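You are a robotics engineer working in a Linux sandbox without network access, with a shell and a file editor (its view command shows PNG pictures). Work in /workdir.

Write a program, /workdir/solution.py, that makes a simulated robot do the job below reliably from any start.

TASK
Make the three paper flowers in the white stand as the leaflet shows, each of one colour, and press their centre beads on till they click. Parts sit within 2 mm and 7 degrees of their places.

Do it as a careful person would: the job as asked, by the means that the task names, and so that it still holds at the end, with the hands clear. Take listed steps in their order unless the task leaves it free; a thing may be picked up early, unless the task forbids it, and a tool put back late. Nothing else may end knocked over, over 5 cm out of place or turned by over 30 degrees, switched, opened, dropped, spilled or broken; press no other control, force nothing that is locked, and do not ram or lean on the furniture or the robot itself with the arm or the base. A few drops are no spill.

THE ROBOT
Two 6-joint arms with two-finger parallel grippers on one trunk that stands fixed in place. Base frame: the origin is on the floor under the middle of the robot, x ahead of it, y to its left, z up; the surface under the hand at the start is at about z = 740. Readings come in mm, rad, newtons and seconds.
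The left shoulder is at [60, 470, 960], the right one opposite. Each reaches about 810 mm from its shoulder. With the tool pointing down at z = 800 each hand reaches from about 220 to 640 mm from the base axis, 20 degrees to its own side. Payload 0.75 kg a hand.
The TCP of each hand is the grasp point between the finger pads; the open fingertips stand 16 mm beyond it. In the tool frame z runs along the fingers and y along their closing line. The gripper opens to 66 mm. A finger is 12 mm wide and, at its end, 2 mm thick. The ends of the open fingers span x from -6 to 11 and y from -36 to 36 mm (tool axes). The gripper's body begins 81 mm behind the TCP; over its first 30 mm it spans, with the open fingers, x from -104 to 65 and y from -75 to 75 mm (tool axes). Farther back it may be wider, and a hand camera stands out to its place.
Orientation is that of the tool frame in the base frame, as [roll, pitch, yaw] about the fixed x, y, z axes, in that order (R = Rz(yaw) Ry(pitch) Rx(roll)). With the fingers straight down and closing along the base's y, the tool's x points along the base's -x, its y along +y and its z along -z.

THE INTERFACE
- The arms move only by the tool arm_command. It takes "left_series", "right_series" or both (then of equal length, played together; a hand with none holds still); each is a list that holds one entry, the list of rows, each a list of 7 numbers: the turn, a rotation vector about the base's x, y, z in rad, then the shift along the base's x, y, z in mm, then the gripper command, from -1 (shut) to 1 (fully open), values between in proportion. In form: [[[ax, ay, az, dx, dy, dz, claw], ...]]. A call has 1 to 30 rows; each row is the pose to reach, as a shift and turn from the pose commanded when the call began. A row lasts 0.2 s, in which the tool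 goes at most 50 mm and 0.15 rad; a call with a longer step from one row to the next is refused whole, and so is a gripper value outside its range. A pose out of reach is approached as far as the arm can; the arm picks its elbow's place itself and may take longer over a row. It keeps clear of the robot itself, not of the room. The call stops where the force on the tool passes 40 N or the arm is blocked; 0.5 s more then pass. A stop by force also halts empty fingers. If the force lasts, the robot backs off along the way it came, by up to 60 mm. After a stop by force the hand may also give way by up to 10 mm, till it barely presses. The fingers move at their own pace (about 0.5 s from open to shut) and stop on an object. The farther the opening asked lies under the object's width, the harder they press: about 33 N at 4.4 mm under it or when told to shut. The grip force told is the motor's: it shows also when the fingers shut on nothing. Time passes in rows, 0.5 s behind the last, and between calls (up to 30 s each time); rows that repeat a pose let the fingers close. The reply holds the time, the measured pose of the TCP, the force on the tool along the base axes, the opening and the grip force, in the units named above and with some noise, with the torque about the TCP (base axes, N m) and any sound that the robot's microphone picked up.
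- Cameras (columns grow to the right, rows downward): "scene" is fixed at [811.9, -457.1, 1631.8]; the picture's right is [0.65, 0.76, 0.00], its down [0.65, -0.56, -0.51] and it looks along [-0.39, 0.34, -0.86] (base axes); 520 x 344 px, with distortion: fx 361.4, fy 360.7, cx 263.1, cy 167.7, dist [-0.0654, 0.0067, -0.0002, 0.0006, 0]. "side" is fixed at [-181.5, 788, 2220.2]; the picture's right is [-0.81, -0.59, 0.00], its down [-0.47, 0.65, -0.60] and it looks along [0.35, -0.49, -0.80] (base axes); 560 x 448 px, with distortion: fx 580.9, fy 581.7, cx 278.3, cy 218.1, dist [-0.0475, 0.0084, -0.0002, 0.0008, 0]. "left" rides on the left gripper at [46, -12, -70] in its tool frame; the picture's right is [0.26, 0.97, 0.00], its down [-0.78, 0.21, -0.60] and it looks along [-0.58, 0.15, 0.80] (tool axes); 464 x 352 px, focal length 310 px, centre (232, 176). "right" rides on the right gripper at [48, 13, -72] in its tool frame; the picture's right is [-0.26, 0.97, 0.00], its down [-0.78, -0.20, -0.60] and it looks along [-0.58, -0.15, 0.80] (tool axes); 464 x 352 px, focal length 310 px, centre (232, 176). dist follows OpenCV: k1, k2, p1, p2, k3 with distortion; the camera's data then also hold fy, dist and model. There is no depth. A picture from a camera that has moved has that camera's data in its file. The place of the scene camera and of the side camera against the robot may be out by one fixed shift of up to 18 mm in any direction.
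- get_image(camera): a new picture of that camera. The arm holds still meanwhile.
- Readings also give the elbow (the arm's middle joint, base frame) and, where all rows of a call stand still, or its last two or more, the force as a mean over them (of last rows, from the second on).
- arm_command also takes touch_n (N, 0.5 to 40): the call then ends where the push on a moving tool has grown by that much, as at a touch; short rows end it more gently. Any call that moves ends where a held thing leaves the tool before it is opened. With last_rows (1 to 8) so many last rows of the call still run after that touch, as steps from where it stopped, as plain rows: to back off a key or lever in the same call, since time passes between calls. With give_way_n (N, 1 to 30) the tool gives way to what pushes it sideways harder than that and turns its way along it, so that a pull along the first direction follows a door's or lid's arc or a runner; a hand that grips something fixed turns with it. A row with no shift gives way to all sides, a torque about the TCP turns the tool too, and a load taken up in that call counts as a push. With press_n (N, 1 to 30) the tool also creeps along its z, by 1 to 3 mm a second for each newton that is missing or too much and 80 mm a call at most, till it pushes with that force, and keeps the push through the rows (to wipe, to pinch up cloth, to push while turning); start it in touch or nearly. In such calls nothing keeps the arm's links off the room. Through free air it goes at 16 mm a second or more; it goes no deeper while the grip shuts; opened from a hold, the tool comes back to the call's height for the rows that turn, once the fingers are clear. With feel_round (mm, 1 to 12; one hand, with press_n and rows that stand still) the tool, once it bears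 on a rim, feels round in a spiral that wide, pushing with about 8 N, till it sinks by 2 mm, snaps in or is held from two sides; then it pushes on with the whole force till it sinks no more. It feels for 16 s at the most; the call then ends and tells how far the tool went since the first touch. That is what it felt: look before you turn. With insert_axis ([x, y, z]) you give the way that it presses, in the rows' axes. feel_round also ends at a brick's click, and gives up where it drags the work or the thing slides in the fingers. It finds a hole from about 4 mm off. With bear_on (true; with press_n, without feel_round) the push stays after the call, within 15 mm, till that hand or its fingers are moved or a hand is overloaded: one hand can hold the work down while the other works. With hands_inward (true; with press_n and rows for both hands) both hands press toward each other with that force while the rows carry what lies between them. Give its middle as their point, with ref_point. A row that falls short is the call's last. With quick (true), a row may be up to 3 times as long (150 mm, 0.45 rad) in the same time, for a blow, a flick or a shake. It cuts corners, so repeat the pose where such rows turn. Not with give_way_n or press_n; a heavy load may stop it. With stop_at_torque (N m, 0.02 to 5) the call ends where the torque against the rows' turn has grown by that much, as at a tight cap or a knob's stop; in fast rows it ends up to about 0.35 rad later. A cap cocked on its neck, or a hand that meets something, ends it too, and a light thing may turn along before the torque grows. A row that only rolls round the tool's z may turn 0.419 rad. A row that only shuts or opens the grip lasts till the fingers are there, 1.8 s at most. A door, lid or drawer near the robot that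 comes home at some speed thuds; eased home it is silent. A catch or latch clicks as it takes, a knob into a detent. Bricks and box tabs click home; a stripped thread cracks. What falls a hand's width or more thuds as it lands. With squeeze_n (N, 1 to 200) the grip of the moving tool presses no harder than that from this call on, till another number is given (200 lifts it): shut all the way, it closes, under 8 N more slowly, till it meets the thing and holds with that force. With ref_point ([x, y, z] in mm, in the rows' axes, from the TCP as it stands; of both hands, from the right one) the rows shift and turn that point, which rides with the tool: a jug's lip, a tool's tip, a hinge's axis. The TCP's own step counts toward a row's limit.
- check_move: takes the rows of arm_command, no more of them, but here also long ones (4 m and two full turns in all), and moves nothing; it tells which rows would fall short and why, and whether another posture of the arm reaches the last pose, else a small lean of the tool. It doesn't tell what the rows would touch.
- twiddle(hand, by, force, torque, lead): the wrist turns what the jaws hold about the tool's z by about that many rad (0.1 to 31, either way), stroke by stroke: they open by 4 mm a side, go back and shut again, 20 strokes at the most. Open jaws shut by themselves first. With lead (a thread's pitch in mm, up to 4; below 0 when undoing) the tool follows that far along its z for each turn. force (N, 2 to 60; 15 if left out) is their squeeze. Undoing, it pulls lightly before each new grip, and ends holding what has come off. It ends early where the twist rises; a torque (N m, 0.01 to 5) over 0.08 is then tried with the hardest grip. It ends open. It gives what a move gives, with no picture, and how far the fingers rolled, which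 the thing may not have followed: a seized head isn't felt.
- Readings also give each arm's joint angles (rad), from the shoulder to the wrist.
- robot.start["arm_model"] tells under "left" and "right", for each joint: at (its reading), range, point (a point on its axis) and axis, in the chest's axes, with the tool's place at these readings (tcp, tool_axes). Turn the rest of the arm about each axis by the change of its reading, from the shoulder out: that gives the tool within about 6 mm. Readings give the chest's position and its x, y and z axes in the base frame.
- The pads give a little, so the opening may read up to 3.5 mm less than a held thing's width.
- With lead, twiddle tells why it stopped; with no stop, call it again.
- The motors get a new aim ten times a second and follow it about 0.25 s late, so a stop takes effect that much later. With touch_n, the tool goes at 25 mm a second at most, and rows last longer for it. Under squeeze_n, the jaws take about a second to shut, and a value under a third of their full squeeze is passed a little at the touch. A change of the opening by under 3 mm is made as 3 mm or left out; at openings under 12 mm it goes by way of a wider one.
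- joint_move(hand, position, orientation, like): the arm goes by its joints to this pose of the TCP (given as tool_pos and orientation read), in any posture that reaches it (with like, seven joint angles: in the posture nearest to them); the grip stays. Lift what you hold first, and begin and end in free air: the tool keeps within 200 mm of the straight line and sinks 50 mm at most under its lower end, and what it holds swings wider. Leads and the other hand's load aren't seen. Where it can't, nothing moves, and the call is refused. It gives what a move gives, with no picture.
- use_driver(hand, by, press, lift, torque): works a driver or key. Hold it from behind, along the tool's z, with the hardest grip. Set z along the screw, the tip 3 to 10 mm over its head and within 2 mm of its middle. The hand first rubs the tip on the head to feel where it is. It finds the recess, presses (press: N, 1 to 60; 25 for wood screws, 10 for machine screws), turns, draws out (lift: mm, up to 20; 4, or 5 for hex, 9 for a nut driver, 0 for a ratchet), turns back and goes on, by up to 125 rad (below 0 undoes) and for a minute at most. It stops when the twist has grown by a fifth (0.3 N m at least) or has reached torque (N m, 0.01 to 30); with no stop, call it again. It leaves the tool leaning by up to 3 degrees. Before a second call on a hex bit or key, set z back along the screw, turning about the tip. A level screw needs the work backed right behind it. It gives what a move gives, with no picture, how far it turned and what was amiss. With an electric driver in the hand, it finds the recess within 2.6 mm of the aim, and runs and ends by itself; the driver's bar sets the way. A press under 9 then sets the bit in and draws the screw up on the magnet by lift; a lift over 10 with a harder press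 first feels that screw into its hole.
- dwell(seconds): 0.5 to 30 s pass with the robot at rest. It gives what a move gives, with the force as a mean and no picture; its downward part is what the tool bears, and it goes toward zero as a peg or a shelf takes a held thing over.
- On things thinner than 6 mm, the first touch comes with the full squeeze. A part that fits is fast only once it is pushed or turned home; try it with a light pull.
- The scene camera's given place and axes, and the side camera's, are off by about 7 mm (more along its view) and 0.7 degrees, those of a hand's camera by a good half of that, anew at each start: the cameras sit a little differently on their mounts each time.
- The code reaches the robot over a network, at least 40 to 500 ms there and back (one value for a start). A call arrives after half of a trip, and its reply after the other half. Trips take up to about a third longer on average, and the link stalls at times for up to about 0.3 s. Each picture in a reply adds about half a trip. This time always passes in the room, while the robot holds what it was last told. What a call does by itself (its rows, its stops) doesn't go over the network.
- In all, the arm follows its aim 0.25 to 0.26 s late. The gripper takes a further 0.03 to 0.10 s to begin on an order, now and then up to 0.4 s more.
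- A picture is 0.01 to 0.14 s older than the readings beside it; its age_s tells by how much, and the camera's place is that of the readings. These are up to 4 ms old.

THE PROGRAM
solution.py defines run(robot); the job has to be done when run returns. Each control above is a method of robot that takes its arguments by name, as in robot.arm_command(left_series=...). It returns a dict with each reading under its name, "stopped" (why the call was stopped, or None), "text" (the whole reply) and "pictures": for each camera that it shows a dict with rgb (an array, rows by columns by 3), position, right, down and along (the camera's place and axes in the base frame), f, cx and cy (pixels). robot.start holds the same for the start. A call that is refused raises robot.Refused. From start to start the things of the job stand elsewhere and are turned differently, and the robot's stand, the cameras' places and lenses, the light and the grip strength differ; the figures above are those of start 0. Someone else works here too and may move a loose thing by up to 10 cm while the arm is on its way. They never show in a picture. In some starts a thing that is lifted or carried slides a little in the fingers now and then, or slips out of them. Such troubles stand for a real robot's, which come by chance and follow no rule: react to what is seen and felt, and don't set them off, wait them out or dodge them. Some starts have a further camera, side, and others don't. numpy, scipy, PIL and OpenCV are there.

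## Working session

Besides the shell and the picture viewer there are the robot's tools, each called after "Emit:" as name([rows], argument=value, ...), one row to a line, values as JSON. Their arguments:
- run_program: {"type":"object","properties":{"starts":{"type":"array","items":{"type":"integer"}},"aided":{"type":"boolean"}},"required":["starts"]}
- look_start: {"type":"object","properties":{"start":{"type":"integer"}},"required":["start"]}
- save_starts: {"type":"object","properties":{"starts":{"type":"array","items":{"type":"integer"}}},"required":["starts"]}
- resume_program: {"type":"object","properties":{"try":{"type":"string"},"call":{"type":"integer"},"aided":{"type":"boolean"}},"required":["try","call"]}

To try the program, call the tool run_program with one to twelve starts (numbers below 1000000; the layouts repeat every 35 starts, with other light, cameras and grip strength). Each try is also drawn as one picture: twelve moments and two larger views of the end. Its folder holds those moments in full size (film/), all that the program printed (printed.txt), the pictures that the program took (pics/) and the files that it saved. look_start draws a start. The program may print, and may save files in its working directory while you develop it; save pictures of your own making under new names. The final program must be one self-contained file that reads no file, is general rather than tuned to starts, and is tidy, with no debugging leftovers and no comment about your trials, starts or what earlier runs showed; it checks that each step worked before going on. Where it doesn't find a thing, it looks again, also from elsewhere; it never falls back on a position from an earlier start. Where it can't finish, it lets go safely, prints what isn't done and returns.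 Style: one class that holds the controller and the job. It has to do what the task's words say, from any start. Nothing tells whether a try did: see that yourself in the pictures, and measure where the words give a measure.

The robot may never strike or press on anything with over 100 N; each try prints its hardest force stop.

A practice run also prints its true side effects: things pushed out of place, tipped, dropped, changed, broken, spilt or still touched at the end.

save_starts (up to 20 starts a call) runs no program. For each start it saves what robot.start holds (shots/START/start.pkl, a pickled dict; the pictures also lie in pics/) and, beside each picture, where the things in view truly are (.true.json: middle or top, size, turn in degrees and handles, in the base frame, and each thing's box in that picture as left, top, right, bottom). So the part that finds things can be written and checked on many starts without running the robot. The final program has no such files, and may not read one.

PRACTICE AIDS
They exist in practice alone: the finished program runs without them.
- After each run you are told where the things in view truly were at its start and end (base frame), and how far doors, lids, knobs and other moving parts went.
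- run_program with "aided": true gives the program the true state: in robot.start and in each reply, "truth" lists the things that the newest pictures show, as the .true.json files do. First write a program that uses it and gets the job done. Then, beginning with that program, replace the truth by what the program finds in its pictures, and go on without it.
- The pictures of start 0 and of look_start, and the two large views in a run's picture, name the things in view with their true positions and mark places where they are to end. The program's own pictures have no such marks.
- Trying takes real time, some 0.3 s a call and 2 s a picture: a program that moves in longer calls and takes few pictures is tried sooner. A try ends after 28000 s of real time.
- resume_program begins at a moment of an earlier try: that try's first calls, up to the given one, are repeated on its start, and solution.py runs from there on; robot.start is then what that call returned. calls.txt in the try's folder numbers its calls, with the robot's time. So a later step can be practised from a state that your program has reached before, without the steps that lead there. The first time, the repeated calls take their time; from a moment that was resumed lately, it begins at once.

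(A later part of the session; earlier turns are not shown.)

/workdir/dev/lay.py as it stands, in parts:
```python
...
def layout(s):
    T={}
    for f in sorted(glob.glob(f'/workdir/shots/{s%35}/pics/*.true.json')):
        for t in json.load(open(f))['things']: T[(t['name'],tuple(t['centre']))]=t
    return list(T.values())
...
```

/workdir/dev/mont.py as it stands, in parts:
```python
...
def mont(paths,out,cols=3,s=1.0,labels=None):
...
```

```bash
cd /workdir; cat src/a_geometry.py src/b_shapes.py src/c_vision.py
```

```text
"""Assembles the three paper flowers in their stand.

Lengths are in mm and angles in rad; a pose is a 4 x 4 matrix in the base frame.
"""
from types import SimpleNamespace as Record

import cv2
import numpy as np
from scipy.optimize import least_squares
from scipy.spatial.transform import Rotation

# ---------------------------------------------------------------- the robot

SIDES = ("left", "right")
MIRROR = {"left": 1.0, "right": -1.0}
SHOULDER = {side: np.array([60.0, 470.0 * MIRROR[side], 960.0]) for side in SIDES}
LINKS = np.array([305.94, 300.0, 199.75])
ELBOW_KINK = np.arctan2(60, 300)
TOOL_AXES = np.array([[0.0, 0.0, 1.0], [0.0, 1.0, 0.0], [-1.0, 0.0, 0.0]])
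UP = np.array([0.0, 0.0, 1.0])
OPEN = 66.0
TABLE_Z = 740.0
BOARD_Z = 748.0


def rotation(axis, angle):
    """Rotation matrices about the x (0), y (1) or z (2) axis."""
    angle = np.asarray(angle, float)
    i, j = (axis + 1) % 3, (axis + 2) % 3
    matrix = np.zeros(angle.shape + (3, 3))
    matrix[..., axis, axis] = 1
    matrix[..., i, i] = matrix[..., j, j] = np.cos(angle)
    matrix[..., j, i] = np.sin(angle)
    matrix[..., i, j] = -np.sin(angle)
    return matrix


def turn(vector):
    return Rotation.from_rotvec(vector).as_matrix()


def turn_between(start, end):
    """The rotation vector that takes one pose's orientation to another's."""
    return Rotation.from_matrix(end[:3, :3] @ start[:3, :3].T).as_rotvec()


def frame(position=(0.0, 0.0, 0.0), axes=np.eye(3)):
    position, axes = np.asarray(position, float), np.asarray(axes, float)
    pose = np.zeros(np.broadcast_shapes(position.shape[:-1], axes.shape[:-2]) + (4, 4))
    pose[..., :3, :3], pose[..., :3, 3], pose[..., 3, 3] = axes, position, 1
    return pose


def invert(pose):
    axes = np.swapaxes(pose[..., :3, :3], -1, -2)
    return frame(-(axes @ pose[..., :3, 3:])[..., 0], axes)


def apply(pose, points):
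    points = np.asarray(points, float)
    if points.ndim == 1:
        return pose[..., :3, :3] @ points + pose[..., :3, 3]
    return points @ np.swapaxes(pose[..., :3, :3], -1, -2) + pose[..., None, :3, 3]


def shifted(pose, shift):
    return frame(pose[..., :3, 3] + shift, pose[..., :3, :3])


def length(vectors):
    return np.linalg.norm(vectors, axis=-1)


def unit(vectors):
    return vectors / length(vectors)[..., None]


def wrap(angle, period=2 * np.pi):
    return (angle + period / 2) % period - period / 2


def heading(vector):
    return np.arctan2(vector[..., 1], vector[..., 0])


def leaning(azimuth, tilt):
    """Tool axes with the fingers tilted toward the azimuth and the camera on their upper side."""
    return rotation(2, azimuth) @ rotation(1, -np.asarray(tilt)) @ np.diag([1.0, -1.0, -1.0])


def forward(side, joints, links=LINKS):
    """The tool's pose for waist, shoulder, elbow, forearm roll, wrist pitch and tool roll."""
    q = np.moveaxis(np.asarray(joints, float), -1, 0)
    waist = rotation(2, q[0])
    upper, fore = waist @ rotation(1, q[1]), waist @ rotation(1, q[1] + q[2])
    axes = fore @ rotation(0, q[3]) @ rotation(1, q[4]) @ rotation(0, q[5]) @ TOOL_AXES
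    reach = links[0] * upper[..., 0] + links[1] * fore[..., 0] + links[2] * axes[..., 2]
    return frame(SHOULDER[side] + reach, axes)


def inverse(side, pose, links=LINKS):
    """Joint angles for a pose; one that is out of reach gives a straight elbow."""
    wrist = pose[..., :3, 3] - links[2] * pose[..., :3, 2] - SHOULDER[side]
    cosine = (length(wrist) ** 2 - links[0] ** 2 - links[1] ** 2) / (2 * links[0] * links[1])
    bend = np.arccos(np.clip(cosine, -1, 1))
    rise = (np.arctan2(wrist[..., 2], length(wrist[..., :2]))
            + np.arctan2(links[1] * np.sin(bend), links[0] + links[1] * np.cos(bend)))
    fore = rotation(2, heading(wrist)) @ rotation(1, bend - rise)
    m = np.swapaxes(fore, -1, -2) @ pose[..., :3, :3] @ TOOL_AXES.T
    return np.stack([heading(wrist), -rise, bend, np.arctan2(m[..., 1, 0], -m[..., 2, 0]),
                     np.arccos(np.clip(m[..., 0, 0], -1, 1)), np.arctan2(m[..., 0, 1], m[..., 0, 2])], -1)


def joint_readings(side, q):
    """The robot's own seven joint readings for the six angles used here."""
    sign = -MIRROR[side]
    return [float(a) for a in (sign * q[0], q[1] + np.pi / 2 - ELBOW_KINK, 0, q[2] + ELBOW_KINK,
                               sign * q[3], q[4], sign * q[5])]


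# ---------------------------------------------------------------- the parts

HUES = {"purple": 66, "pink": 24, "yellow": -78, "green": -127, "wood": -45}
SIXTH = np.pi / 3


def ring(radius, height, x=0.0, count=24):
    angles = np.arange(count) * 2 * np.pi / count
    return np.stack([x + radius * np.cos(angles), radius * np.sin(angles), np.full(count, float(height))], 1)


def make_shape(solids, sheets=(), holes=(), **facts):
    """A silhouette model: convex solids, thin sheets (polygons) and holes (pairs of rings)."""
    pieces = [*solids, *sheets, *(rim for hole in holes for rim in hole)]
    points = np.concatenate(pieces)
    low, high = points.min(0), points.max(0)
    return Record(points=points, cuts=np.cumsum([len(piece) for piece in pieces])[:-1],
                  solids=len(solids), sheets=len(sheets), centre=(low + high) / 2,
                  size=float((high - low).max()), **facts)


def petal_shape(radii, half_angles, heights, hub, **facts):
    """Six petals, the first along x, round a hub with a hole."""
    sheets = []
    for k in range(6):
        angles = k * SIXTH + np.outer(half_angles, np.linspace(-1, 1, 5))
        grid = np.stack([radii[:, None] * np.cos(angles), radii[:, None] * np.sin(angles),
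                         np.broadcast_to(heights[:, None], angles.shape)], -1)
        sheets += [np.concatenate([inner, outer[::-1]]) for inner, outer in zip(grid, grid[1:])]
    return make_shape([np.concatenate([ring(7, 0), ring(7, hub)])], sheets, [(ring(2.95, 0), ring(2.95, hub))],
                      radius=radii[-1], height=max(heights[-1], hub), hub=hub, **facts)


def cup_shape(radius, height, foot, curve, slit, corner, bluntness, bulge):
    t = np.array([0, .2, .4, .58, .7, .8, .88, .94, .98, 1])
    radii = 6.5 + (radius - 6.5) * (t + bulge * t * (1 - t))
    gap = np.interp(t, [0, corner], [slit, slit / 4])
    rounding = np.sqrt(np.clip(1 - np.clip((t - corner) / (1 - corner), 0, 1) ** bluntness, 0, 1))
    return petal_shape(radii, (SIXTH / 2 - gap / 2 / radii) * rounding, foot + (height - foot) * t ** curve, 5.0)


def collar_shape():
    t = np.array([0, .15, .3, .5, .65, .78, .87, .94, .98, 1])
    along = 6.5 + 20.5 * t
    across = 6.62 * np.clip(np.sin(np.pi * (0.07 + 0.93 * t)), 0, 1) ** 0.47
    return petal_shape(np.hypot(along, across), np.arctan2(across, along), 6 + 1.8 * t ** 2, 7.8)


SHAPES = {
    "collar": collar_shape(),
    "large": cup_shape(28.0, 13, 2.08, 2.04, 2.0, 0.48, 4.07, 0.60),
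    "middle": cup_shape(21.5, 13, 1.77, 2.01, 1.1, 0.51, 3.47, 0.55),
    "small": cup_shape(15.5, 12, 2.45, 2.34, 1.0, 0.58, 3.51, 0.47),
}
CUPS = ("large", "middle", "small")


def box_corners(xs, ys, zs):
    return np.array([(x, y, z) for x in xs for y in ys for z in zs], float)


def finger_shape(opening, roots=True):
    """Both fingers in the tool frame: a wedge each, and the block that it grows from."""
    pieces = [np.r_[box_corners((-1.4, 8.7), (0, 0.2), (16,)), box_corners((-18.9, 18.7), (4.5, 22.1), (-34,))]]
    if roots:
        pieces.append(np.r_[box_corners((-15, 20), (7, 37), (-32,)), box_corners((-15, 29), (7, 37), (-52,))])
    return make_shape([(piece + [0, opening / 2, 0]) * [1, sign, 1] for piece in pieces for sign in (1, -1)])

# ---------------------------------------------------------------- seeing

def blur(image, sigma):
    return cv2.GaussianBlur(np.asarray(image, np.float32), (0, 0), sigma)


def grow(mask, pixels):
    """Widens a mask by so many pixels, or narrows it if that is below zero."""
    disc = cv2.getStructuringElement(cv2.MORPH_ELLIPSE, (2 * abs(pixels) + 1,) * 2)
    return (cv2.dilate if pixels > 0 else cv2.erode)(mask.astype(np.uint8), disc) > 0


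def white_of(rgb):
    """The colour of the brightest neutral things in a picture."""
    pixels = cv2.blur(rgb.astype(np.float32), (5, 5)).reshape(-1, 3)
    floor = pixels.min(1)
    return np.median(pixels[floor >= np.percentile(floor, 94)], 0)


def colour_mask(shot, colour):
    """Pixels of one hue, whatever their brightness."""
    if colour not in shot.masks:
        smooth = blur(shot.image, 0.8) + 0.015
        red, blue = np.log(smooth[..., 0] / smooth[..., 1]), np.log(smooth[..., 2] / smooth[..., 1])
        hue = np.radians(HUES[colour])
        strength = red * np.cos(hue) + blue * np.sin(hue)
        stray = np.abs(blue * np.cos(hue) - red * np.sin(hue))
        least = 0.17 if colour in ("pink", "purple") else 0.25
        shot.masks[colour] = ((strength > least) & (stray < 0.05 + 0.24 * strength)
                              & (smooth.max(2) > 0.08) & shot.clear)
    return shot.masks[colour]


def blobs(mask, least):
    """The mask's connected patches, each as an array of (column, row)."""
    count, labels = cv2.connectedComponents(grow(grow(mask, 1), -1).astype(np.uint8))
    sizes = np.bincount(labels.ravel(), minlength=count)
    return [np.argwhere(labels == k)[:, ::-1].astype(float) for k in range(1, count) if sizes[k] >= least]


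def project(shot, points):
    local = apply(invert(shot.pose), points)
    return local[..., :2] / np.maximum(local[..., 2:], 5.0) * shot.focal + shot.centre


def rays(shot, pixels):
    flat = (np.asarray(pixels, float) - shot.centre) / shot.focal
    return np.concatenate([flat, np.ones_like(flat[..., :1])], -1) @ shot.pose[:3, :3].T


def on_level(shot, pixels, height):
    """Where the pixels' rays meet a level plane."""
    eye, ways = shot.pose[:3, 3], rays(shot, pixels)
    return eye + ways * ((height - eye[2]) / np.minimum(ways[..., 2], -0.05))[..., None]


def scale_at(shot, point):
    """Pixels a millimetre at a point."""
    return shot.focal / max(apply(invert(shot.pose), point)[2], 5.0)


def window(shot, points, margin):
    """The part of the picture round some points, as left, top, right, bottom."""
    pixels, size = project(shot, points), shot.image.shape[1::-1]
    low = np.clip(pixels.min(0) - margin, 0, size).astype(int)
    return (*low, *np.clip(pixels.max(0) + margin + 1, 0, size).astype(int))


def crop(image, box):
    return image[box[1]:box[3], box[0]:box[2]]


def render(shot, shape, pose, box, sigma=1.0):
    """How much of each pixel in the box the shape covers."""
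    size, fine = (box[2] - box[0], box[3] - box[1]), 3
    pixels = ((project(shot, apply(pose, shape.points)) - box[:2] + 0.5) * fine - 0.5) * 16
    pieces = np.split(np.round(pixels).astype(np.int32), shape.cuts)
    canvas = np.zeros((size[1] * fine, size[0] * fine), np.uint8)
    for piece in pieces[:shape.solids]:
        cv2.fillConvexPoly(canvas, cv2.convexHull(piece), 255, 8, 4)
    for piece in pieces[shape.solids:shape.solids + shape.sheets]:
        cv2.fillPoly(canvas, [piece], 255, 8, 4)
    rims = pieces[shape.solids + shape.sheets:]
    for pair in zip(rims[::2], rims[1::2]):
        area, common = cv2.intersectConvexConvex(*(cv2.convexHull(rim.astype(np.float32)) for rim in pair))
        if area > 0:
            cv2.fillConvexPoly(canvas, np.round(common).astype(np.int32), 0, 8, 4)
    return blur(cv2.resize(canvas, size, interpolation=cv2.INTER_AREA), sigma) / 255


def unmix(image, model, clear):
    """Each pixel's share of the thing's colour against the colour beside it, and how sure that is."""
    def local_colour(where):
        weight = (where & clear).astype(np.float32)
        return blur(image * weight[..., None], 2.5) / (blur(weight, 2.5)[..., None] + 1e-6), blur(weight, 2.5) > 0.01

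    (inner, has_inner), (outer, has_outer) = local_colour(model > 0.88), local_colour(model < 0.06)
    ii, io, oo = (inner * inner).sum(2), (inner * outer).sum(2), (outer * outer).sum(2)
    pi, po = (image * inner).sum(2), (image * outer).sum(2)
    slack = 2e-3 * ii * oo / (ii + oo + 1e-6) + 1e-5
    ii, io, oo, pi, po = ii + slack, io + slack, oo + slack, pi + slack, po + slack
    own, other = np.maximum(pi * oo - po * io, 0), np.maximum(po * ii - pi * io, 0)
    contrast = (ii * oo - io * io) / np.maximum(ii, oo)
    return own / (own + other + 1e-12), contrast / (contrast + 0.03 ** 2) * (has_inner & has_outer & clear)


def fit(shape, colours, pose, shots, trust=(30.0, 0.6, 1.0), stages=(3.0, 1.5, 0, 0)):
    """Moves a shape till its outline matches the pictures.

    A stage above zero matches the colour masks blurred by so many pixels, a zero the fine edges.
    Trust is the expected error of the given pose: place (mm), tilt and spin (rad).
    Returns the pose and the share of the outline's area that still disagrees.
    """
    first, miss = pose, 9.0
    stiffness = np.diag(1 / np.array([trust[0]] * 3 + [trust[1]] * 2 + [trust[2]]) ** 2)

    def moved(start, step):
        axes = start[:3, :3] @ turn(step[3:])
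        return frame(apply(start, shape.centre) + step[:3] - axes @ shape.centre, axes)

    for stage in stages:
        sigma, views = max(stage, 1.0), []
        for shot in shots:
            box = window(shot, apply(pose, shape.points), 6 + 3 * stage)
            if min(box[2] - box[0], box[3] - box[1]) < 10:
                continue
            clear = crop(shot.clear, box)
            mask = crop(np.any([colour_mask(shot, colour) for colour in colours], 0), box)
            if stage:
                seen, weight = blur(mask, sigma) / (blur(clear, sigma) + 1e-6), clear.astype(np.float32)
            else:
                seen, weight = unmix(crop(shot.image, box), render(shot, shape, pose, box), clear)
            views.append((shot, box, seen, weight, mask))
        if not views:
            return pose, 9.0
        pixel = sigma / scale_at(views[0][0], apply(pose, shape.centre))
        probes = np.diag([0.6 * pixel] * 3 + [2.5 * pixel / shape.size] * 3)
        for _ in range(4 if stage else 2):
            gone = np.r_[apply(pose, shape.centre) - apply(first, shape.centre),
                         first[:3, :3].T @ turn_between(first, pose)]
            normal, pull = stiffness.copy(), -stiffness @ gone
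            for shot, box, seen, weight, _ in views:
                error = seen - render(shot, shape, pose, box, sigma)
                slopes = np.array([(render(shot, shape, moved(pose, probe), box, sigma)
                                    - render(shot, shape, moved(pose, -probe), box, sigma)).ravel() / (2 * probe.sum())
                                   for probe in probes])
                weighted = slopes * (4 * sigma * weight / (1 + (error / 0.4) ** 2)).ravel()
                normal += weighted @ slopes.T
                pull += weighted @ error.ravel()
            step = np.linalg.solve(normal, pull)
            step /= max(1.0, length(step[3:]) / 0.3)
            pose = moved(pose, step)
            if (np.abs(step) < 0.3 * probes.diagonal()).all():
                break
    wrong = total = 0.0
    for shot, box, _, _, mask in views:
        model, clear = render(shot, shape, pose, box), crop(shot.clear, box)
        near = grow(model > 0.5, 4) & clear
        wrong += np.clip(np.abs(blur(mask, 1.0) - model) * 2 - 0.5, 0, 1)[near].sum()
        total += model[clear].sum()
    return pose, wrong / total if total > 20 else 9.0


def petal_guesses(shot, colour):
    """Flat-lying cups or collars that could explain the patches of one colour."""
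    guesses = []
    for pixels in blobs(colour_mask(shot, colour), 60):
        spots = on_level(shot, pixels, BOARD_Z + 6)
        middle = spots.mean(0)
        offsets = (spots - middle)[:, :2]
        radii = length(offsets)
        reach = np.percentile(radii, 97) * 1.03
        if not 10 < reach < 38:
            continue
        outer = radii > 0.75 * reach
        spin = np.angle((radii[outer] ** 4 * np.exp(6j * heading(offsets[outer]))).sum()) / 6
        kinds = ["collar"] if colour == "green" else sorted(CUPS, key=lambda k: abs(np.log(SHAPES[k].radius / reach)))
        guesses.append((kinds[0], frame(middle - 6 * UP, rotation(2, spin))))
    return guesses


def sample(image, pixels, outside=0):
    """The image's values at the pixels."""
    columns, rows = np.moveaxis(np.round(np.clip(pixels, -9, 9999)).astype(int), -1, 0)
    inside = (columns >= 0) & (columns < image.shape[1]) & (rows >= 0) & (rows < image.shape[0])
    values = image[np.where(inside, rows, 0), np.where(inside, columns, 0)]
    values[~inside] = outside
    return values


def shown(shot, shape, pose):
    """The share of a shape that is in the picture and not behind a finger."""
    return sample(shot.clear, project(shot, apply(pose, shape.points))).mean()
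```

```bash
cd /workdir; cat src/d_head.py src/e_calib.py; cat dev/rec.py dev/e6.py dev/off.py dev/t5.py dev/lay.py
```

```text
# ---------------------------------------------------------------- the job

# How far joint offsets, link lengths, base place, base tilt, camera place and camera turn may be off.
ARM_ERRORS = np.array([.015, .015, .015, .06, .04, .06, 3, 3, 4, 4, 4, .006, .006, .5, .5, .5, .004, .004, .004])
FINGERTIPS = np.array([3.6, 0.0, 16.0])


class Florist:
    """Controls both arms and does the job."""

    def __init__(self, robot):
        self.robot = robot
        self.arms = {}
        for side in SIDES:
            tool = self.read_pose(robot.start, side)
            picture = robot.start["pictures"][side]
            axes = Rotation.from_matrix(np.transpose([picture[name] for name in ("right", "down", "along")]))
            self.arms[side] = Record(mount=invert(tool) @ frame(picture["position"], axes.as_matrix()),
                                     white=white_of(picture["rgb"]), aim=tool, joints=inverse(side, tool),
                                     opening=OPEN, grip=1.0)
            self.set_errors(side, np.zeros(len(ARM_ERRORS)), [])
        self.overview = []

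    @staticmethod
    def read_pose(reply, side):
        return frame(reply[side + "_tool_pos"], Rotation.from_euler("xyz", reply[side + "_orientation"]).as_matrix())

    def make_shot(self, side, picture):
        arm = self.arms[side]
        shot = Record(side=side, image=(picture["rgb"] / arm.white).astype(np.float32), joints=arm.joints,
                      opening=arm.opening, focal=picture["f"], centre=np.array([picture["cx"], picture["cy"]]) - 0.5,
                      tool=self.tool_pose(side), masks={})
        shot.pose = shot.tool @ arm.model.mount
        shot.clear = self.past_fingers(shot)
        return shot

    def petal_parts(self, shot):
        """The cups and collars in a picture."""
        parts = []
        for colour in ("pink", "yellow", "purple", "green"):
            for kind, guess in petal_guesses(shot, colour):
                pose, miss = fit(SHAPES[kind], [colour], guess, [shot], stages=(2.5, 0, 0))
                if miss < 0.3:
                    parts.append(Record(kind=kind, colour=colour, pose=pose, miss=miss, shown=shown(shot, SHAPES[kind], pose)))
        return parts

    # ------------------------------------------------------------ calibration

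    def arm_parts(self, side, errors=None):
        """An arm's true base, joint offsets, link lengths and camera mount."""
        arm = self.arms[side]
        e = (arm.errors if errors is None else errors) * ARM_ERRORS
        base = frame(SHOULDER[side] + e[8:11], turn([e[11], e[12], 0])) @ frame(-SHOULDER[side])
        mount = frame(FINGERTIPS + e[13:16], turn(e[16:19])) @ frame(-FINGERTIPS) @ arm.mount
        return Record(base=base, offsets=e[:6], links=LINKS + [e[6], e[7], 0], mount=mount)

    def tool_pose(self, side, joints=None, model=None):
        """Where the tool truly is at these joint readings."""
        model = model or self.arms[side].model
        joints = self.arms[side].joints if joints is None else joints
        return model.base @ forward(side, joints + model.offsets, model.links)

    def joints_for(self, side, pose):
        """The joint readings at which the tool truly has this pose."""
        model = self.arms[side].model
        return inverse(side, invert(model.base) @ pose, model.links) - model.offsets

    def set_errors(self, side, errors, shots):
        arm = self.arms[side]
        arm.errors = errors
        arm.model = self.arm_parts(side)
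        for shot in shots:
            if shot.side == side:
                shot.tool = self.tool_pose(side, shot.joints)
                shot.pose = shot.tool @ arm.model.mount

    def find_fingers(self, side, shots):
        """Places the camera on the hand by the outline of the open fingers, which stay dark in all pictures."""
        arm = self.arms[side]
        dark = np.max([shot.image for shot in shots], 0).max(2) < 0.48
        filled = np.zeros(dark.shape, np.uint8)
        for pixels in blobs(grow(grow(dark, -3), 3), 3000):
            cv2.fillConvexPoly(filled, cv2.convexHull(pixels.astype(np.int32)), 1)
        view = Record(**vars(shots[0]))
        view.pose, view.clear = arm.mount, np.zeros(dark.shape, bool)
        view.clear[:270, 25:-25] = True
        view.masks = {"finger": grow(filled, -3) | (dark & grow(filled, 3))}
        pose, miss = fit(finger_shape(OPEN, roots=False), ["finger"], frame(), [view], (8, 5e-4, 5e-4), (10, 4, 1.5, 1))
        if miss > 0.05:
            return False
        arm.mount = invert(pose) @ arm.mount
        self.set_errors(side, arm.errors, shots)
        for shot in shots:
            shot.clear, shot.masks = self.past_fingers(shot), {}
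        return True

    def past_fingers(self, shot):
        """The pixels that the fingers leave free."""
        height, width = shot.image.shape[:2]
        return ~grow(render(shot, finger_shape(shot.opening), shot.tool, (0, 0, width, height)) > 0.3, 2)

    def landmarks_in(self, shots):
        """Cups and collars that are wholly in view, as points in the cameras' frames."""
        marks = []
        for shot in shots:
            for part in self.petal_parts(shot):
                if part.miss < 0.06 and part.shown > 0.93:
                    local = apply(invert(shot.pose) @ part.pose, SHAPES[part.kind].centre)
                    marks.append(Record(shot=shot, colour=part.colour, local=local, lift=SHAPES[part.kind].centre[2],
                                        level=part.pose[2, 2] > 0.985))
        return marks

    def guess_wrist(self, side, marks):
        """The wrist offsets at which the pictures agree best on where the landmarks lie."""
        steps = np.arange(-3.5, 3.6, 0.45)
        tries = np.zeros((len(steps) ** 3, 6))
        tries[:, 3:] = box_corners(steps, steps, steps)
        joints = np.array([mark.shot.joints for mark in marks]) + (tries * ARM_ERRORS[:6])[:, None]
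        cameras = forward(side, joints) @ self.arms[side].mount
        ways = (cameras[..., :3, :3] @ np.array([mark.local for mark in marks])[..., None])[..., 0]
        spots = cameras[..., :2, 3] + ways[..., :2] * (BOARD_Z + 4 - cameras[..., 2:3, 3]) / ways[..., 2:]
        score = -0.05 * (tries ** 2).sum(1)
        for i, a in enumerate(marks):
            for j, b in enumerate(marks[:i]):
                if a.colour == b.colour and a.shot is not b.shot:
                    score += np.exp(-(length(spots[:, i] - spots[:, j]) / 12) ** 2)
        return np.r_[tries[np.argmax(score)], np.zeros(len(ARM_ERRORS) - 6)]

    def adjust(self, marks, gate, use_range):
        """Fits both arms' errors and the landmarks' places to all sightings; returns each arm's good sightings."""
        groups = []
        for mark in marks:
            spot = on_level(mark.shot, project(mark.shot, apply(mark.shot.pose, mark.local)), BOARD_Z + 4)
            near = [g for g in groups if g.colour == mark.colour and length(np.mean(g.spots, 0) - spot) < gate]
            if not near:
                near = [Record(colour=mark.colour, spots=[], marks=[])]
                groups += near
            near[0].spots.append(spot)
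            near[0].marks.append(mark)
        groups = [g for g in groups if len(g.marks) > 1]
        if not groups:
            return {side: 0 for side in SIDES}
        seen = {side: [(k, mark) for k, g in enumerate(groups) for mark in g.marks if mark.shot.side == side]
                for side in SIDES}
        lifts = np.array([np.median([mark.lift for mark in g.marks]) for g in groups])
        level = np.array([np.mean([mark.level for mark in g.marks]) > 0.6 for g in groups])
        floors, doubt, count = np.full(len(groups), BOARD_Z - 2), np.full(len(groups), 5.0), len(ARM_ERRORS)

        def misfits(x, side):
            if not seen[side]:
                return np.zeros((0, 3))
            model = self.arm_parts(side, x[SIDES.index(side) * count:][:count])
            cameras = self.tool_pose(side, np.array([mark.shot.joints for _, mark in seen[side]]), model) @ model.mount
            places = x[2 * count:].reshape(-1, 3)[[k for k, _ in seen[side]]]
            due, got = apply(invert(cameras), places[:, None])[:, 0], np.array([mark.local for _, mark in seen[side]])
            return np.c_[(due[:, :2] / due[:, 2:] - got[:, :2] / got[:, 2:]) / 1e-3,
                         (due[:, 2] / got[:, 2] - 1) / 0.02 * use_range]

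        def residuals(x, softness):
            errors = np.concatenate([misfits(x, side) for side in SIDES])
            squared = (errors ** 2).sum(1, keepdims=True) / softness ** 2 + 1e-9
            return np.r_[(errors * np.sqrt(np.log1p(squared) / squared)).ravel(), x[:2 * count],
                         (x[2 * count + 2::3] - lifts - floors) / doubt]

        x = np.r_[self.arms["left"].errors, self.arms["right"].errors, np.ravel([np.mean(g.spots, 0) for g in groups])]
        for softness in (30, 8, 3):
            x = least_squares(residuals, x, args=(softness,), method="lm", ftol=1e-4).x
        if use_range:
            feet, tries = x[2 * count + 2::3] - lifts, np.linspace(-6, 6, 49)[:, None]
            nearest = np.where(feet + tries > (TABLE_Z + BOARD_Z) / 2, BOARD_Z, TABLE_Z)
            closeness = np.exp(-((feet + tries - nearest) / 1.2) ** 2) * level
            best = np.argmax(closeness.sum(1) - 0.01 * tries[:, 0] ** 2)
            floors, doubt = nearest[best], np.where(closeness[best] > 0.2, 0.7, 8.0)
            x = least_squares(residuals, x, args=(3,), method="lm", ftol=1e-4).x
        for k, side in enumerate(SIDES):
            self.set_errors(side, x[k * count:][:count], self.overview)
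        return {side: int((length(misfits(x, side)) < 4).sum()) for side in SIDES}

    def calibrate(self):
        """Learns from the overview how far each arm and camera truly is from its readings."""
        marks = self.landmarks_in(self.overview)
        for side in SIDES:
            own = [mark for mark in marks if mark.shot.side == side]
            if len(own) < 6:
                return False
            self.set_errors(side, self.guess_wrist(side, own), self.overview)
        self.adjust(marks, 25, False)
        return min(self.adjust(self.landmarks_in(self.overview), 10, True).values()) >= 9

import pickle as _pickle, time as _time
class _Rec:
    def __init__(s,r): s._r=r; s.start=r.start; s.Refused=r.Refused; s.log=[]; s.notes=[]; s.t0=_time.time()
    def __getattr__(s,n):
        f=getattr(s._r,n)
        def g(**k):
            try: r=f(**k)
            except s.Refused as e: s.log.append((n,k,str(e))); print('REFUSED',n,e); raise
            s.log.append((n,k,dict(r)))
            if n!='get_image':
                for l in r['text'].split('\n'):
                    if l.strip() and not l.startswith(('left_','right_','chest','clock','taken','truth')) and 'allow a turn' not in l: print('  [%d]'%len(s.log),l[:160])
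            return r
        return g
    def save(s): _pickle.dump((dict(s.start),s.log,s.notes),open('log.pkl','wb')); print('real s',round(_time.time()-s.t0),'cpu',round(_time.process_time()))
def rpose(r,h): return frame(r[h+'_tool_pos'],Rotation.from_euler('xyz',r[h+'_orientation']).as_matrix())
class X:
    def __init__(s,r): s.r=r; s.aim={}; s.grip={'left':1.,'right':1.}
    def sync(s,h,T):
        s.r.joint_move(hand=h,position=list(T[:3,3]),orientation=list(Rotation.from_matrix(T[:3,:3]).as_euler('xyz')),like=joint_readings(h,inverse(h,T))); s.aim[h]=T
    def rows(s,h,Ts):
        for i in range(0,len(Ts),30):
            a=s.aim[h]; rep=s.r.arm_command(**{h+'_series':[[[*map(float,turn_between(a,T)),*map(float,T[:3,3]-a[:3,3]),s.grip[h]] for T in Ts[i:i+30]]]}); s.aim[h]=Ts[i:i+30][-1]
        return rep
    def goq(s,h,q,hold=2):
        q0=inverse(h,s.aim[h]); n=1
        while True:
            P=forward(h,np.linspace(q0,q,n+1))
            if all(length(a[:3,3]-b[:3,3])<45 and length(turn_between(a,b))<.145 for a,b in zip(P,P[1:])): break
            n+=1
        return s.rows(h,list(P[1:])+[P[-1]]*hold)
VIEWS=[(520,240,380,40,None),(380,370,300,60,30),(620,370,320,25,40),(500,240,330,45,30),(470,200,330,-60,None),(640,130,330,-25,45),(380,130,300,-45,30),(440,-20,330,-20,45)]
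def view(h,x,y,d,off,tilt,mount):
    m=MIRROR[h]; t=np.array([x,y*m,750.]); az=heading(t-SHOULDER[h])+np.radians(off)*m
    R=leaning(az,np.radians(tilt)) if tilt else leaning(az+np.pi,np.radians(10))
    return frame(t-R@mount[:3,2]*d-R@mount[:3,3],R)
def exp(robot):
    x=X(robot); S=robot.start; mount={}
    for h in SIDES:
        P=S['pictures'][h]; mount[h]=invert(rpose(S,h))@frame(P['position'],np.array([P['right'],P['down'],P['along']]).T)
    park={h:frame([290,450*MIRROR[h],1080],leaning(np.pi,0)) for h in SIDES}
    for h in SIDES: x.sync(h,park[h])
    for h in SIDES:
        for i,v in enumerate(VIEWS):
            T=view(h,*v,mount[h]); x.goq(h,inverse(h,T)); robot.get_image(camera=h); x.rows(h,[x.aim[h]])
            if i==3:
                for g in (0,-1,1): x.grip[h]=float(g); x.rows(h,[x.aim[h]]*4); g<1 and robot.get_image(camera=h)
        x.goq(h,inverse(h,park[h]))
def run(robot):
    r=_Rec(robot)
    try: exp(r)
    finally: r.save()
import sys,glob,pickle,time,json,os
os.environ['OMP_NUM_THREADS']='1'; os.environ['OPENBLAS_NUM_THREADS']='1'
for f in sorted(glob.glob('/workdir/src/[a-y]_*.py')): exec(compile(open(f).read(),f,'exec'))
sys.path.insert(0,'/workdir/dev'); from mont import mont; from plot import plot; from lay import layout
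np.set_printoptions(precision=2,suppress=True,linewidth=220); cv2.setNumThreads(1)
def rpose(r,h): return frame(r[h+'_tool_pos'],Rotation.from_euler('xyz',r[h+'_orientation']).as_matrix())
def cpose(P): return frame(P['position'],Rotation.from_matrix(np.array([P['right'],P['down'],P['along']]).T).as_matrix())
def bgr(shot,g=0.8): return (np.clip(shot.image*0.85,0,1)**g*255).astype(np.uint8)[...,::-1].copy()
def outline(im,shot,shape,pose,col=(0,0,255),s=1):
    a=render(shot,shape,pose,(0,0,464,352),0.5); a=cv2.resize(a,None,fx=s,fy=s,interpolation=cv2.INTER_LINEAR)
    c,_=cv2.findContours((a>.5).astype(np.uint8),cv2.RETR_LIST,cv2.CHAIN_APPROX_NONE); cv2.drawContours(im,c,-1,col,1)
exec(open('/workdir/dev/off.py').read().replace("for f in sorted(glob.glob('/workdir/src/[a-y]_*.py')): exec(compile(open(f).read(),f,'exec'))","exec(compile(''.join(open(f).read() for f in sorted(glob.glob('/workdir/src/[a-y]_*.py'))),'all','exec'))"))
def load13(st):
    S,L,_=pickle.load(open(f'/workdir/runs/013_start{st}/log.pkl','rb')); F=Florist(Record(start=S))
    for h in SIDES:
        I=[i for i,l in enumerate(L) if l[0]=='get_image' and l[1]['camera']==h and L[i-1][2][h+'_grip_width']>60]
        F.arms[h].white=np.median([white_of(L[i][2]['pictures'][h]['rgb']) for i in I],0); sh=[]
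        for i in I: F.arms[h].joints=inverse(h,rpose(L[i-1][2],h)); sh.append(F.make_shot(h,L[i][2]['pictures'][h]))
        assert F.find_fingers(h,sh); F.overview+=sh
    return F
if __name__=='__main__':
  for st in map(int,sys.argv[1:]):
    t0=time.time(); F=load13(st); ok=F.calibrate(); print(st,ok,round(time.time()-t0))
    for h in SIDES: print('  ',h,(F.arms[h].errors*ARM_ERRORS*np.where(ARM_ERRORS<.1,1e3,1)).round(1))
    TR=np.array([t['centre'] for t in layout(st)]); E={h:[] for h in SIDES}
    for m in F.landmarks_in(F.overview):
        w=on_level(m.shot,project(m.shot,apply(m.shot.pose,m.local)),0); p=apply(m.shot.pose,m.local); j=np.argmin(length(TR-p)); r=unit(p-m.shot.pose[:3,3]); e=TR[j]-p
        if length(e)<20: E[m.shot.side].append(e-r*(e@r))
    for h in SIDES: print('   lateral err',h,len(E[h]),np.mean(E[h],0),np.std(E[h],0))
    F.robot=None; pickle.dump(F.__dict__,open(f'/tmp/F{st}.pkl','wb'))
import json,glob,numpy as np
def layout(s):
    T={}
    for f in sorted(glob.glob(f'/workdir/shots/{s%35}/pics/*.true.json')):
        for t in json.load(open(f))['things']: T[(t['name'],tuple(t['centre']))]=t
    return list(T.values())
if __name__=='__main__':
  for s in range(35):
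    L=layout(s); st=[t for t in L if 'stand' in t['name']]; cd=[t for t in L if 'card' in t['name']]
    if not st: print(s,'no stand'); continue
    c=np.array(st[0]['centre'][:2]); y=st[0]['yaw']; u=np.array([np.cos(np.radians(y)),np.sin(np.radians(y))])
    o=f"{s:2d} ({c[0]:.0f},{c[1]:4.0f}) y{y:4.0f}"
    for sh in([60,470],[60,-470]):
        o+='  | '+' '.join('%3.0f'%np.linalg.norm(c+k*66*u-sh) for k in(-1,0,1))+' w%3.0f'%min(np.linalg.norm(c+k*115*u-sh) for k in(-1,1))
    far=[(t['name'].split()[0],round(min(np.linalg.norm(np.array(t['centre'][:2])-sh) for sh in([60,470],[60,-470])))) for t in L]
    print(o,cd and (cd[0]['centre'][:2],cd[0]['yaw']),[f for f in far if f[1]>660],[(t['name'].split()[0],t['tilt']) for t in L if t['tilt']>8])
```

View /workdir/start0/pics/000_scene.png

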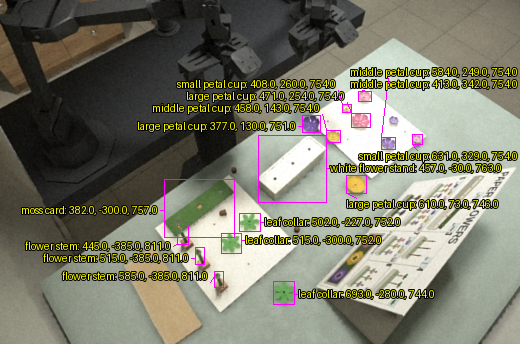

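```bash
cd /workdir; cat dev/mont.py dev/plot.py; python3 dev/lay.py; python3 -c "
import sys; sys.path.insert(0,'dev')
from lay import layout
for t in layout(0): print(t)
"; ls runs/007_start0 runs/007_start0/pics runs/013_start1 runs/013_start1/pics view | head -150
```

```text
import cv2,numpy as np,sys
def mont(paths,out,cols=3,s=1.0,labels=None):
    ims=[]
    for i,p in enumerate(paths):
        im=cv2.imread(p) if isinstance(p,str) else p
        im=cv2.resize(im,None,fx=s,fy=s,interpolation=cv2.INTER_CUBIC if s>1 else cv2.INTER_AREA)
        if labels: cv2.putText(im,str(labels[i]),(5,18),cv2.FONT_HERSHEY_SIMPLEX,0.6,(0,0,255),2)
        ims.append(im)
    h=max(i.shape[0] for i in ims); w=max(i.shape[1] for i in ims)
    rows=(len(ims)+cols-1)//cols
    M=np.zeros((rows*h,cols*w,3),np.uint8)
    for k,im in enumerate(ims): M[(k//cols)*h:(k//cols)*h+im.shape[0],(k%cols)*w:(k%cols)*w+im.shape[1]]=im
    cv2.imwrite(out,M)
import numpy as np,cv2
def plot(series,w=420,h=260,title='',xr=None,yr=None):
    im=np.full((h,w,3),255,np.uint8)
    X=np.concatenate([np.asarray(s[0],float) for s in series]);Y=np.concatenate([np.asarray(s[1],float) for s in series])
    x0,x1=xr or (X.min(),X.max()+1e-9); y0,y1=yr or (Y.min(),Y.max()+1e-9)
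    f=lambda x,y:(int(50+(x-x0)/(x1-x0)*(w-60)),int(h-20-(y-y0)/(y1-y0)*(h-45)))
    for t in np.linspace(0,1,5):
        y=y0+t*(y1-y0); cv2.line(im,f(x0,y),f(x1,y),(225,225,225)); cv2.putText(im,'%.3g'%y,(0,f(x0,y)[1]+4),0,0.38,(0,0,0))
        x=x0+t*(x1-x0); cv2.line(im,f(x,y0),f(x,y1),(225,225,225)); cv2.putText(im,'%.3g'%x,(f(x,y0)[0]-18,h-4),0,0.38,(0,0,0))
    cols=[(200,0,0),(0,0,220),(0,150,0),(0,150,200),(150,0,150),(100,100,100)]
    for k,s in enumerate(series):
        P=[f(x,y) for x,y in zip(s[0],s[1])]
        for p in P: cv2.circle(im,p,2,cols[k%6],-1)
        if len(s)<3:
            for a,b in zip(P,P[1:]): cv2.line(im,a,b,cols[k%6],1,cv2.LINE_AA)
    cv2.putText(im,title,(55,14),0,0.45,(0,0,0)); return im
 0 (457, -30) y -87  | 586 638 693 w549  | 641 593 548 w518 ([382.0, -300.0], -90.0) [('leaf', 661), ('large', 678)] [('large', 27)]
 1 (431,  81) y -89  | 491 538 588 w460  | 719 664 611 w574 ([332.0, -200.0], -90.0) [('small', 674)] [('large', 31)]
 2 (378, -76) y 171  | 676 632 592 w566  | 542 506 477 w460 ([332.0, -350.0], -90.0) [('small', 663)] []
 3 (483,   3) y 164  | 687 630 575 w536  | 666 635 609 w594 ([352.0, -304.0], -90.0) [('small', 671)] []
 4 (470,  41) y 156  | 655 593 533 w489  | 675 655 642 w636 ([382.0, -250.0], -90.0) [('large', 688)] []
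 5 (483, -32) y  -5  | 611 656 705 w581  | 570 609 652 w544 ([332.0, -300.0], -90.0) [('large', 700)] [('leaf', 29)]
 6 (433,  22) y -88  | 532 583 636 w497  | 670 617 568 w533 ([332.0, -250.0], -90.0) [] []
 7 (415, -24) y-158  | 627 608 596 w592  | 628 570 514 w473 ([382.0, -300.0], -90.0) [('leaf', 703)] [('large', 20)]
 8 (497, -19) y  70  | 689 656 627 w610  | 568 628 689 w525 ([382.0, -300.0], -90.0) [('large', 698)] [('leaf', 26), ('small', 50)]
 9 (428, -23) y 175  | 661 615 573 w545  | 619 579 544 w523 ([382.0, -300.0], -90.0) [('leaf', 714), ('large', 689)] [('middle', 25)]
10 (481,  64) y  66  | 611 585 566 w556  | 616 680 744 w569 ([332.0, -200.0], -90.0) [] [('large', 19)]
11 (412,   3) y-172  | 620 585 556 w539  | 638 590 545 w515 ([339.0, -253.0], -89.0) [] [('leaf', 29)]
12 (436, -79) y  43  | 678 665 659 w658  | 477 542 608 w428 ([332.0, -350.0], -90.0) [('small', 661)] []
13 (480, -75) y -90  | 637 688 741 w601  | 624 577 534 w505 ([371.0, -353.0], -90.0) [('large', 665), ('middle', 698)] []
14 (466,  80) y -24  | 501 563 625 w456  | 673 684 701 w668 ([332.0, -200.0], -90.0) [('leaf', 683)] []
15 (492, -54) y-157  | 701 679 663 w656  | 662 600 539 w494 ([382.0, -300.0], -90.0) [] [('small', 20), ('large', 10)]
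16 (414,  78) y  81  | 572 528 489 w465  | 593 652 713 w549 ([382.0, -200.0], -90.0) [('leaf', 691)] []
17 (470,  76) y  52  | 579 569 566 w569  | 617 683 749 w568 ([332.0, -200.0], -90.0) [] [('large', 33)]
18 (496,  79) y  47  | 588 586 591 w595  | 635 701 767 w587 ([382.0, -200.0], -90.0) [('leaf', 677)] []
19 (365, -50) y 169  | 648 603 561 w534  | 550 519 495 w482 ([332.0, -350.0], -90.0) [] []
20 (455, -89) y -90  | 632 684 739 w594  | 597 549 505 w476 ([317.0, -356.0], -89.0) [] []
21 (399,  41) y -91  | 497 547 599 w464  | 670 613 559 w520 ([332.0, -250.0], -90.0) [] [('leaf', 10), ('middle', 30)]
22 (500, -12) y-148  | 668 653 644 w642  | 699 635 571 w524 ([332.0, -300.0], -90.0) [('large', 670)] [('middle', 32)]
23 (480,  40) y   5  | 562 601 645 w536  | 616 661 708 w586 ([332.0, -250.0], -90.0) [] []
24 (497,   7) y-155  | 660 637 619 w610  | 708 647 586 w542 ([332.0, -300.0], -90.0) [('small', 672)] []
25 (325, -61) y  -6  | 561 593 631 w540  | 461 487 521 w447 ([282.0, -300.0], -90.0) [] []
26 (422, 105) y-177  | 560 514 473 w446  | 720 679 644 w620 ([374.0, -203.0], -89.0) [] [('large', 30)]
27 (464, -55) y-146  | 670 662 662 w665  | 644 579 515 w467 ([367.0, -309.0], -88.0) [] [('middle', 33), ('large', 19)]
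28 (449,  63) y-148  | 580 563 553 w551  | 722 660 599 w555 ([382.0, -250.0], -90.0) [('leaf', 680), ('small', 669)] []
29 (462, -20) y -98  | 591 634 680 w562  | 659 603 550 w512 ([382.0, -300.0], -90.0) [] [('large', 27)]
30 (436,   5) y-152  | 614 598 589 w587  | 667 606 546 w503 ([332.0, -300.0], -90.0) [('leaf', 719), ('large', 690)] []
31 (411,  -2) y-160  | 610 588 573 w566  | 641 585 531 w493 ([382.0, -300.0], -90.0) [] [('small', 10), ('middle', 31)]
32 (475, -38) y   7  | 623 656 693 w603  | 549 599 652 w515 ([332.0, -350.0], -90.0) [('small', 698)] [('leaf', 33)]
33 (470, 105) y -39  | 483 549 615 w434  | 713 706 705 w709 ([332.0, -200.0], -90.0) [] []
34 (479, 101) y  10  | 520 558 602 w495  | 662 708 757 w630 ([332.0, -200.0], -90.0) [('leaf', 678)] []
{'name': 'white flower stand', 'centre': [457.0, -30.0, 763.0], 'size': [210.0, 68.0, 47.0], 'yaw': -87.0, 'tilt': 0, 'foot_top_z': [740.0, 787.0], 'box': [233, 206, 288, 266]}
{'name': 'moss card', 'centre': [382.0, -300.0, 757.0], 'size': [196.0, 54.0, 3.0], 'yaw': -90.0, 'tilt': 0, 'foot_top_z': [756.0, 759.0], 'box': [305, 169, 350, 214]}
{'name': 'flower stem', 'centre': [585.0, -385.0, 811.0], 'size': [14.0, 14.0, 126.0], 'yaw': -90.0, 'tilt': 0, 'foot_top_z': [748.0, 874.0], 'box': [290, 128, 294, 147]}
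{'name': 'leaf collar', 'centre': [693.0, -280.0, 744.0], 'size': [54.0, 47.0, 8.0], 'yaw': -164.0, 'tilt': 0, 'foot_top_z': [740.0, 748.0], 'box': [241, 150, 256, 161]}
{'name': 'large petal cup', 'centre': [471.0, 254.0, 754.0], 'size': [56.0, 52.0, 13.0], 'yaw': 89.0, 'tilt': 0, 'foot_top_z': [748.0, 761.0], 'box': [189, 289, 208, 306]}
{'name': 'middle petal cup', 'centre': [413.0, 342.0, 754.0], 'size': [43.0, 40.0, 13.0], 'yaw': -77.0, 'tilt': 0, 'foot_top_z': [748.0, 761.0], 'box': [186, 324, 202, 339]}
{'name': 'small petal cup', 'centre': [631.0, 329.0, 754.0], 'size': [31.0, 29.0, 12.0], 'yaw': 91.0, 'tilt': 0, 'foot_top_z': [748.0, 760.0], 'box': [134, 284, 144, 293]}
{'name': 'flower stem', 'centre': [515.0, -385.0, 811.0], 'size': [14.0, 14.0, 126.0], 'yaw': -90.0, 'tilt': 0, 'foot_top_z': [748.0, 874.0], 'box': [307, 133, 311, 146]}
{'name': 'leaf collar', 'centre': [515.0, -300.0, 752.0], 'size': [54.0, 47.0, 8.0], 'yaw': -90.0, 'tilt': 0, 'foot_top_z': [748.0, 756.0], 'box': [286, 168, 302, 179]}
{'name': 'large petal cup', 'centre': [610.0, 73.0, 746.0], 'size': [56.0, 52.0, 13.0], 'yaw': 174.0, 'tilt': 0, 'foot_top_z': [740.0, 753.0], 'box': [193, 227, 211, 242]}
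{'name': 'middle petal cup', 'centre': [458.0, 143.0, 754.0], 'size': [43.0, 40.0, 13.0], 'yaw': -44.0, 'tilt': 0, 'foot_top_z': [748.0, 761.0], 'box': [218, 267, 233, 280]}
{'name': 'small petal cup', 'centre': [408.0, 260.0, 754.0], 'size': [31.0, 29.0, 12.0], 'yaw': -49.0, 'tilt': 0, 'foot_top_z': [748.0, 760.0], 'box': [208, 306, 219, 316]}
{'name': 'flower stem', 'centre': [445.0, -385.0, 811.0], 'size': [14.0, 14.0, 126.0], 'yaw': -90.0, 'tilt': 0, 'foot_top_z': [748.0, 874.0]}
{'name': 'leaf collar', 'centre': [502.0, -227.0, 752.0], 'size': [54.0, 47.0, 8.0], 'yaw': 176.0, 'tilt': 0, 'foot_top_z': [748.0, 756.0], 'box': [277, 183, 293, 195]}
{'name': 'large petal cup', 'centre': [377.0, 130.0, 751.0], 'size': [56.0, 52.0, 13.0], 'yaw': 54.0, 'tilt': 27, 'foot_top_z': [729.0, 774.0]}
{'name': 'middle petal cup', 'centre': [584.0, 249.0, 754.0], 'size': [43.0, 40.0, 13.0], 'yaw': -55.0, 'tilt': 0, 'foot_top_z': [748.0, 761.0], 'box': [163, 270, 177, 283]}
runs/007_start0:
calls.txt
film
film.png
log.pkl
pics
printed.txt
solution.py

runs/007_start0/pics:
000_left.json
000_left.png
000_right.json
000_right.png
000_scene.json
000_scene.png
000_side.json
000_side.png
005_right.json
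005_right.png
010_right.json
010_right.png
013_right.json
013_right.png
017_right.json
017_right.png
020_right.json
020_right.png
025_right.json
025_right.png
029_right.json
029_right.png
034_left.json
034_left.png
038_left.json
038_left.png
041_left.json
041_left.png
045_left.json
045_left.png
049_left.json
049_left.png

runs/013_start1:
calls.txt
film
film.png
log.pkl
pics
printed.txt
solution.py

runs/013_start1/pics:
000_left.json
000_left.png
000_right.json
000_right.png
000_scene.json
000_scene.png
000_side.json
000_side.png
005_left.json
005_left.png
009_left.json
009_left.png
012_left.json
012_left.png
016_left.json
016_left.png
020_left.json
020_left.png
022_left.json
022_left.png
026_left.json
026_left.png
030_left.json
030_left.png
033_left.json
033_left.png
037_left.json
037_left.png
042_right.json
042_right.png
046_right.json
046_right.png
049_right.json
049_right.png
053_right.json
053_right.png
057_right.json
057_right.png
059_right.json
059_right.png
063_right.json
063_right.png
067_right.json
067_right.png
070_right.json
070_right.png
074_right.json
074_right.png

view:
a.png
b.png
left.png
m1.png
m2.png
m3.png
right.png
s1.png
s23.png
s33.png
s8.png
s9.png
scene.png
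side.png
```

```bash
cd /workdir; python3 - <<'E'
import sys,glob; sys.path.insert(0,'dev')
from mont import mont
P=sorted(p for p in glob.glob('runs/007_start0/pics/*.png') if '000_' not in p)
mont(P,'view/a.png',4,1.0,[p.split('/')[-1][:-4] for p in P])
P=sorted(p for p in glob.glob('runs/013_start8/pics/*.png') if '000_' not in p)
mont(P,'view/b.png',5,0.85,[p.split('/')[-1][:-4] for p in P])
E
```

```text
(no output)
```

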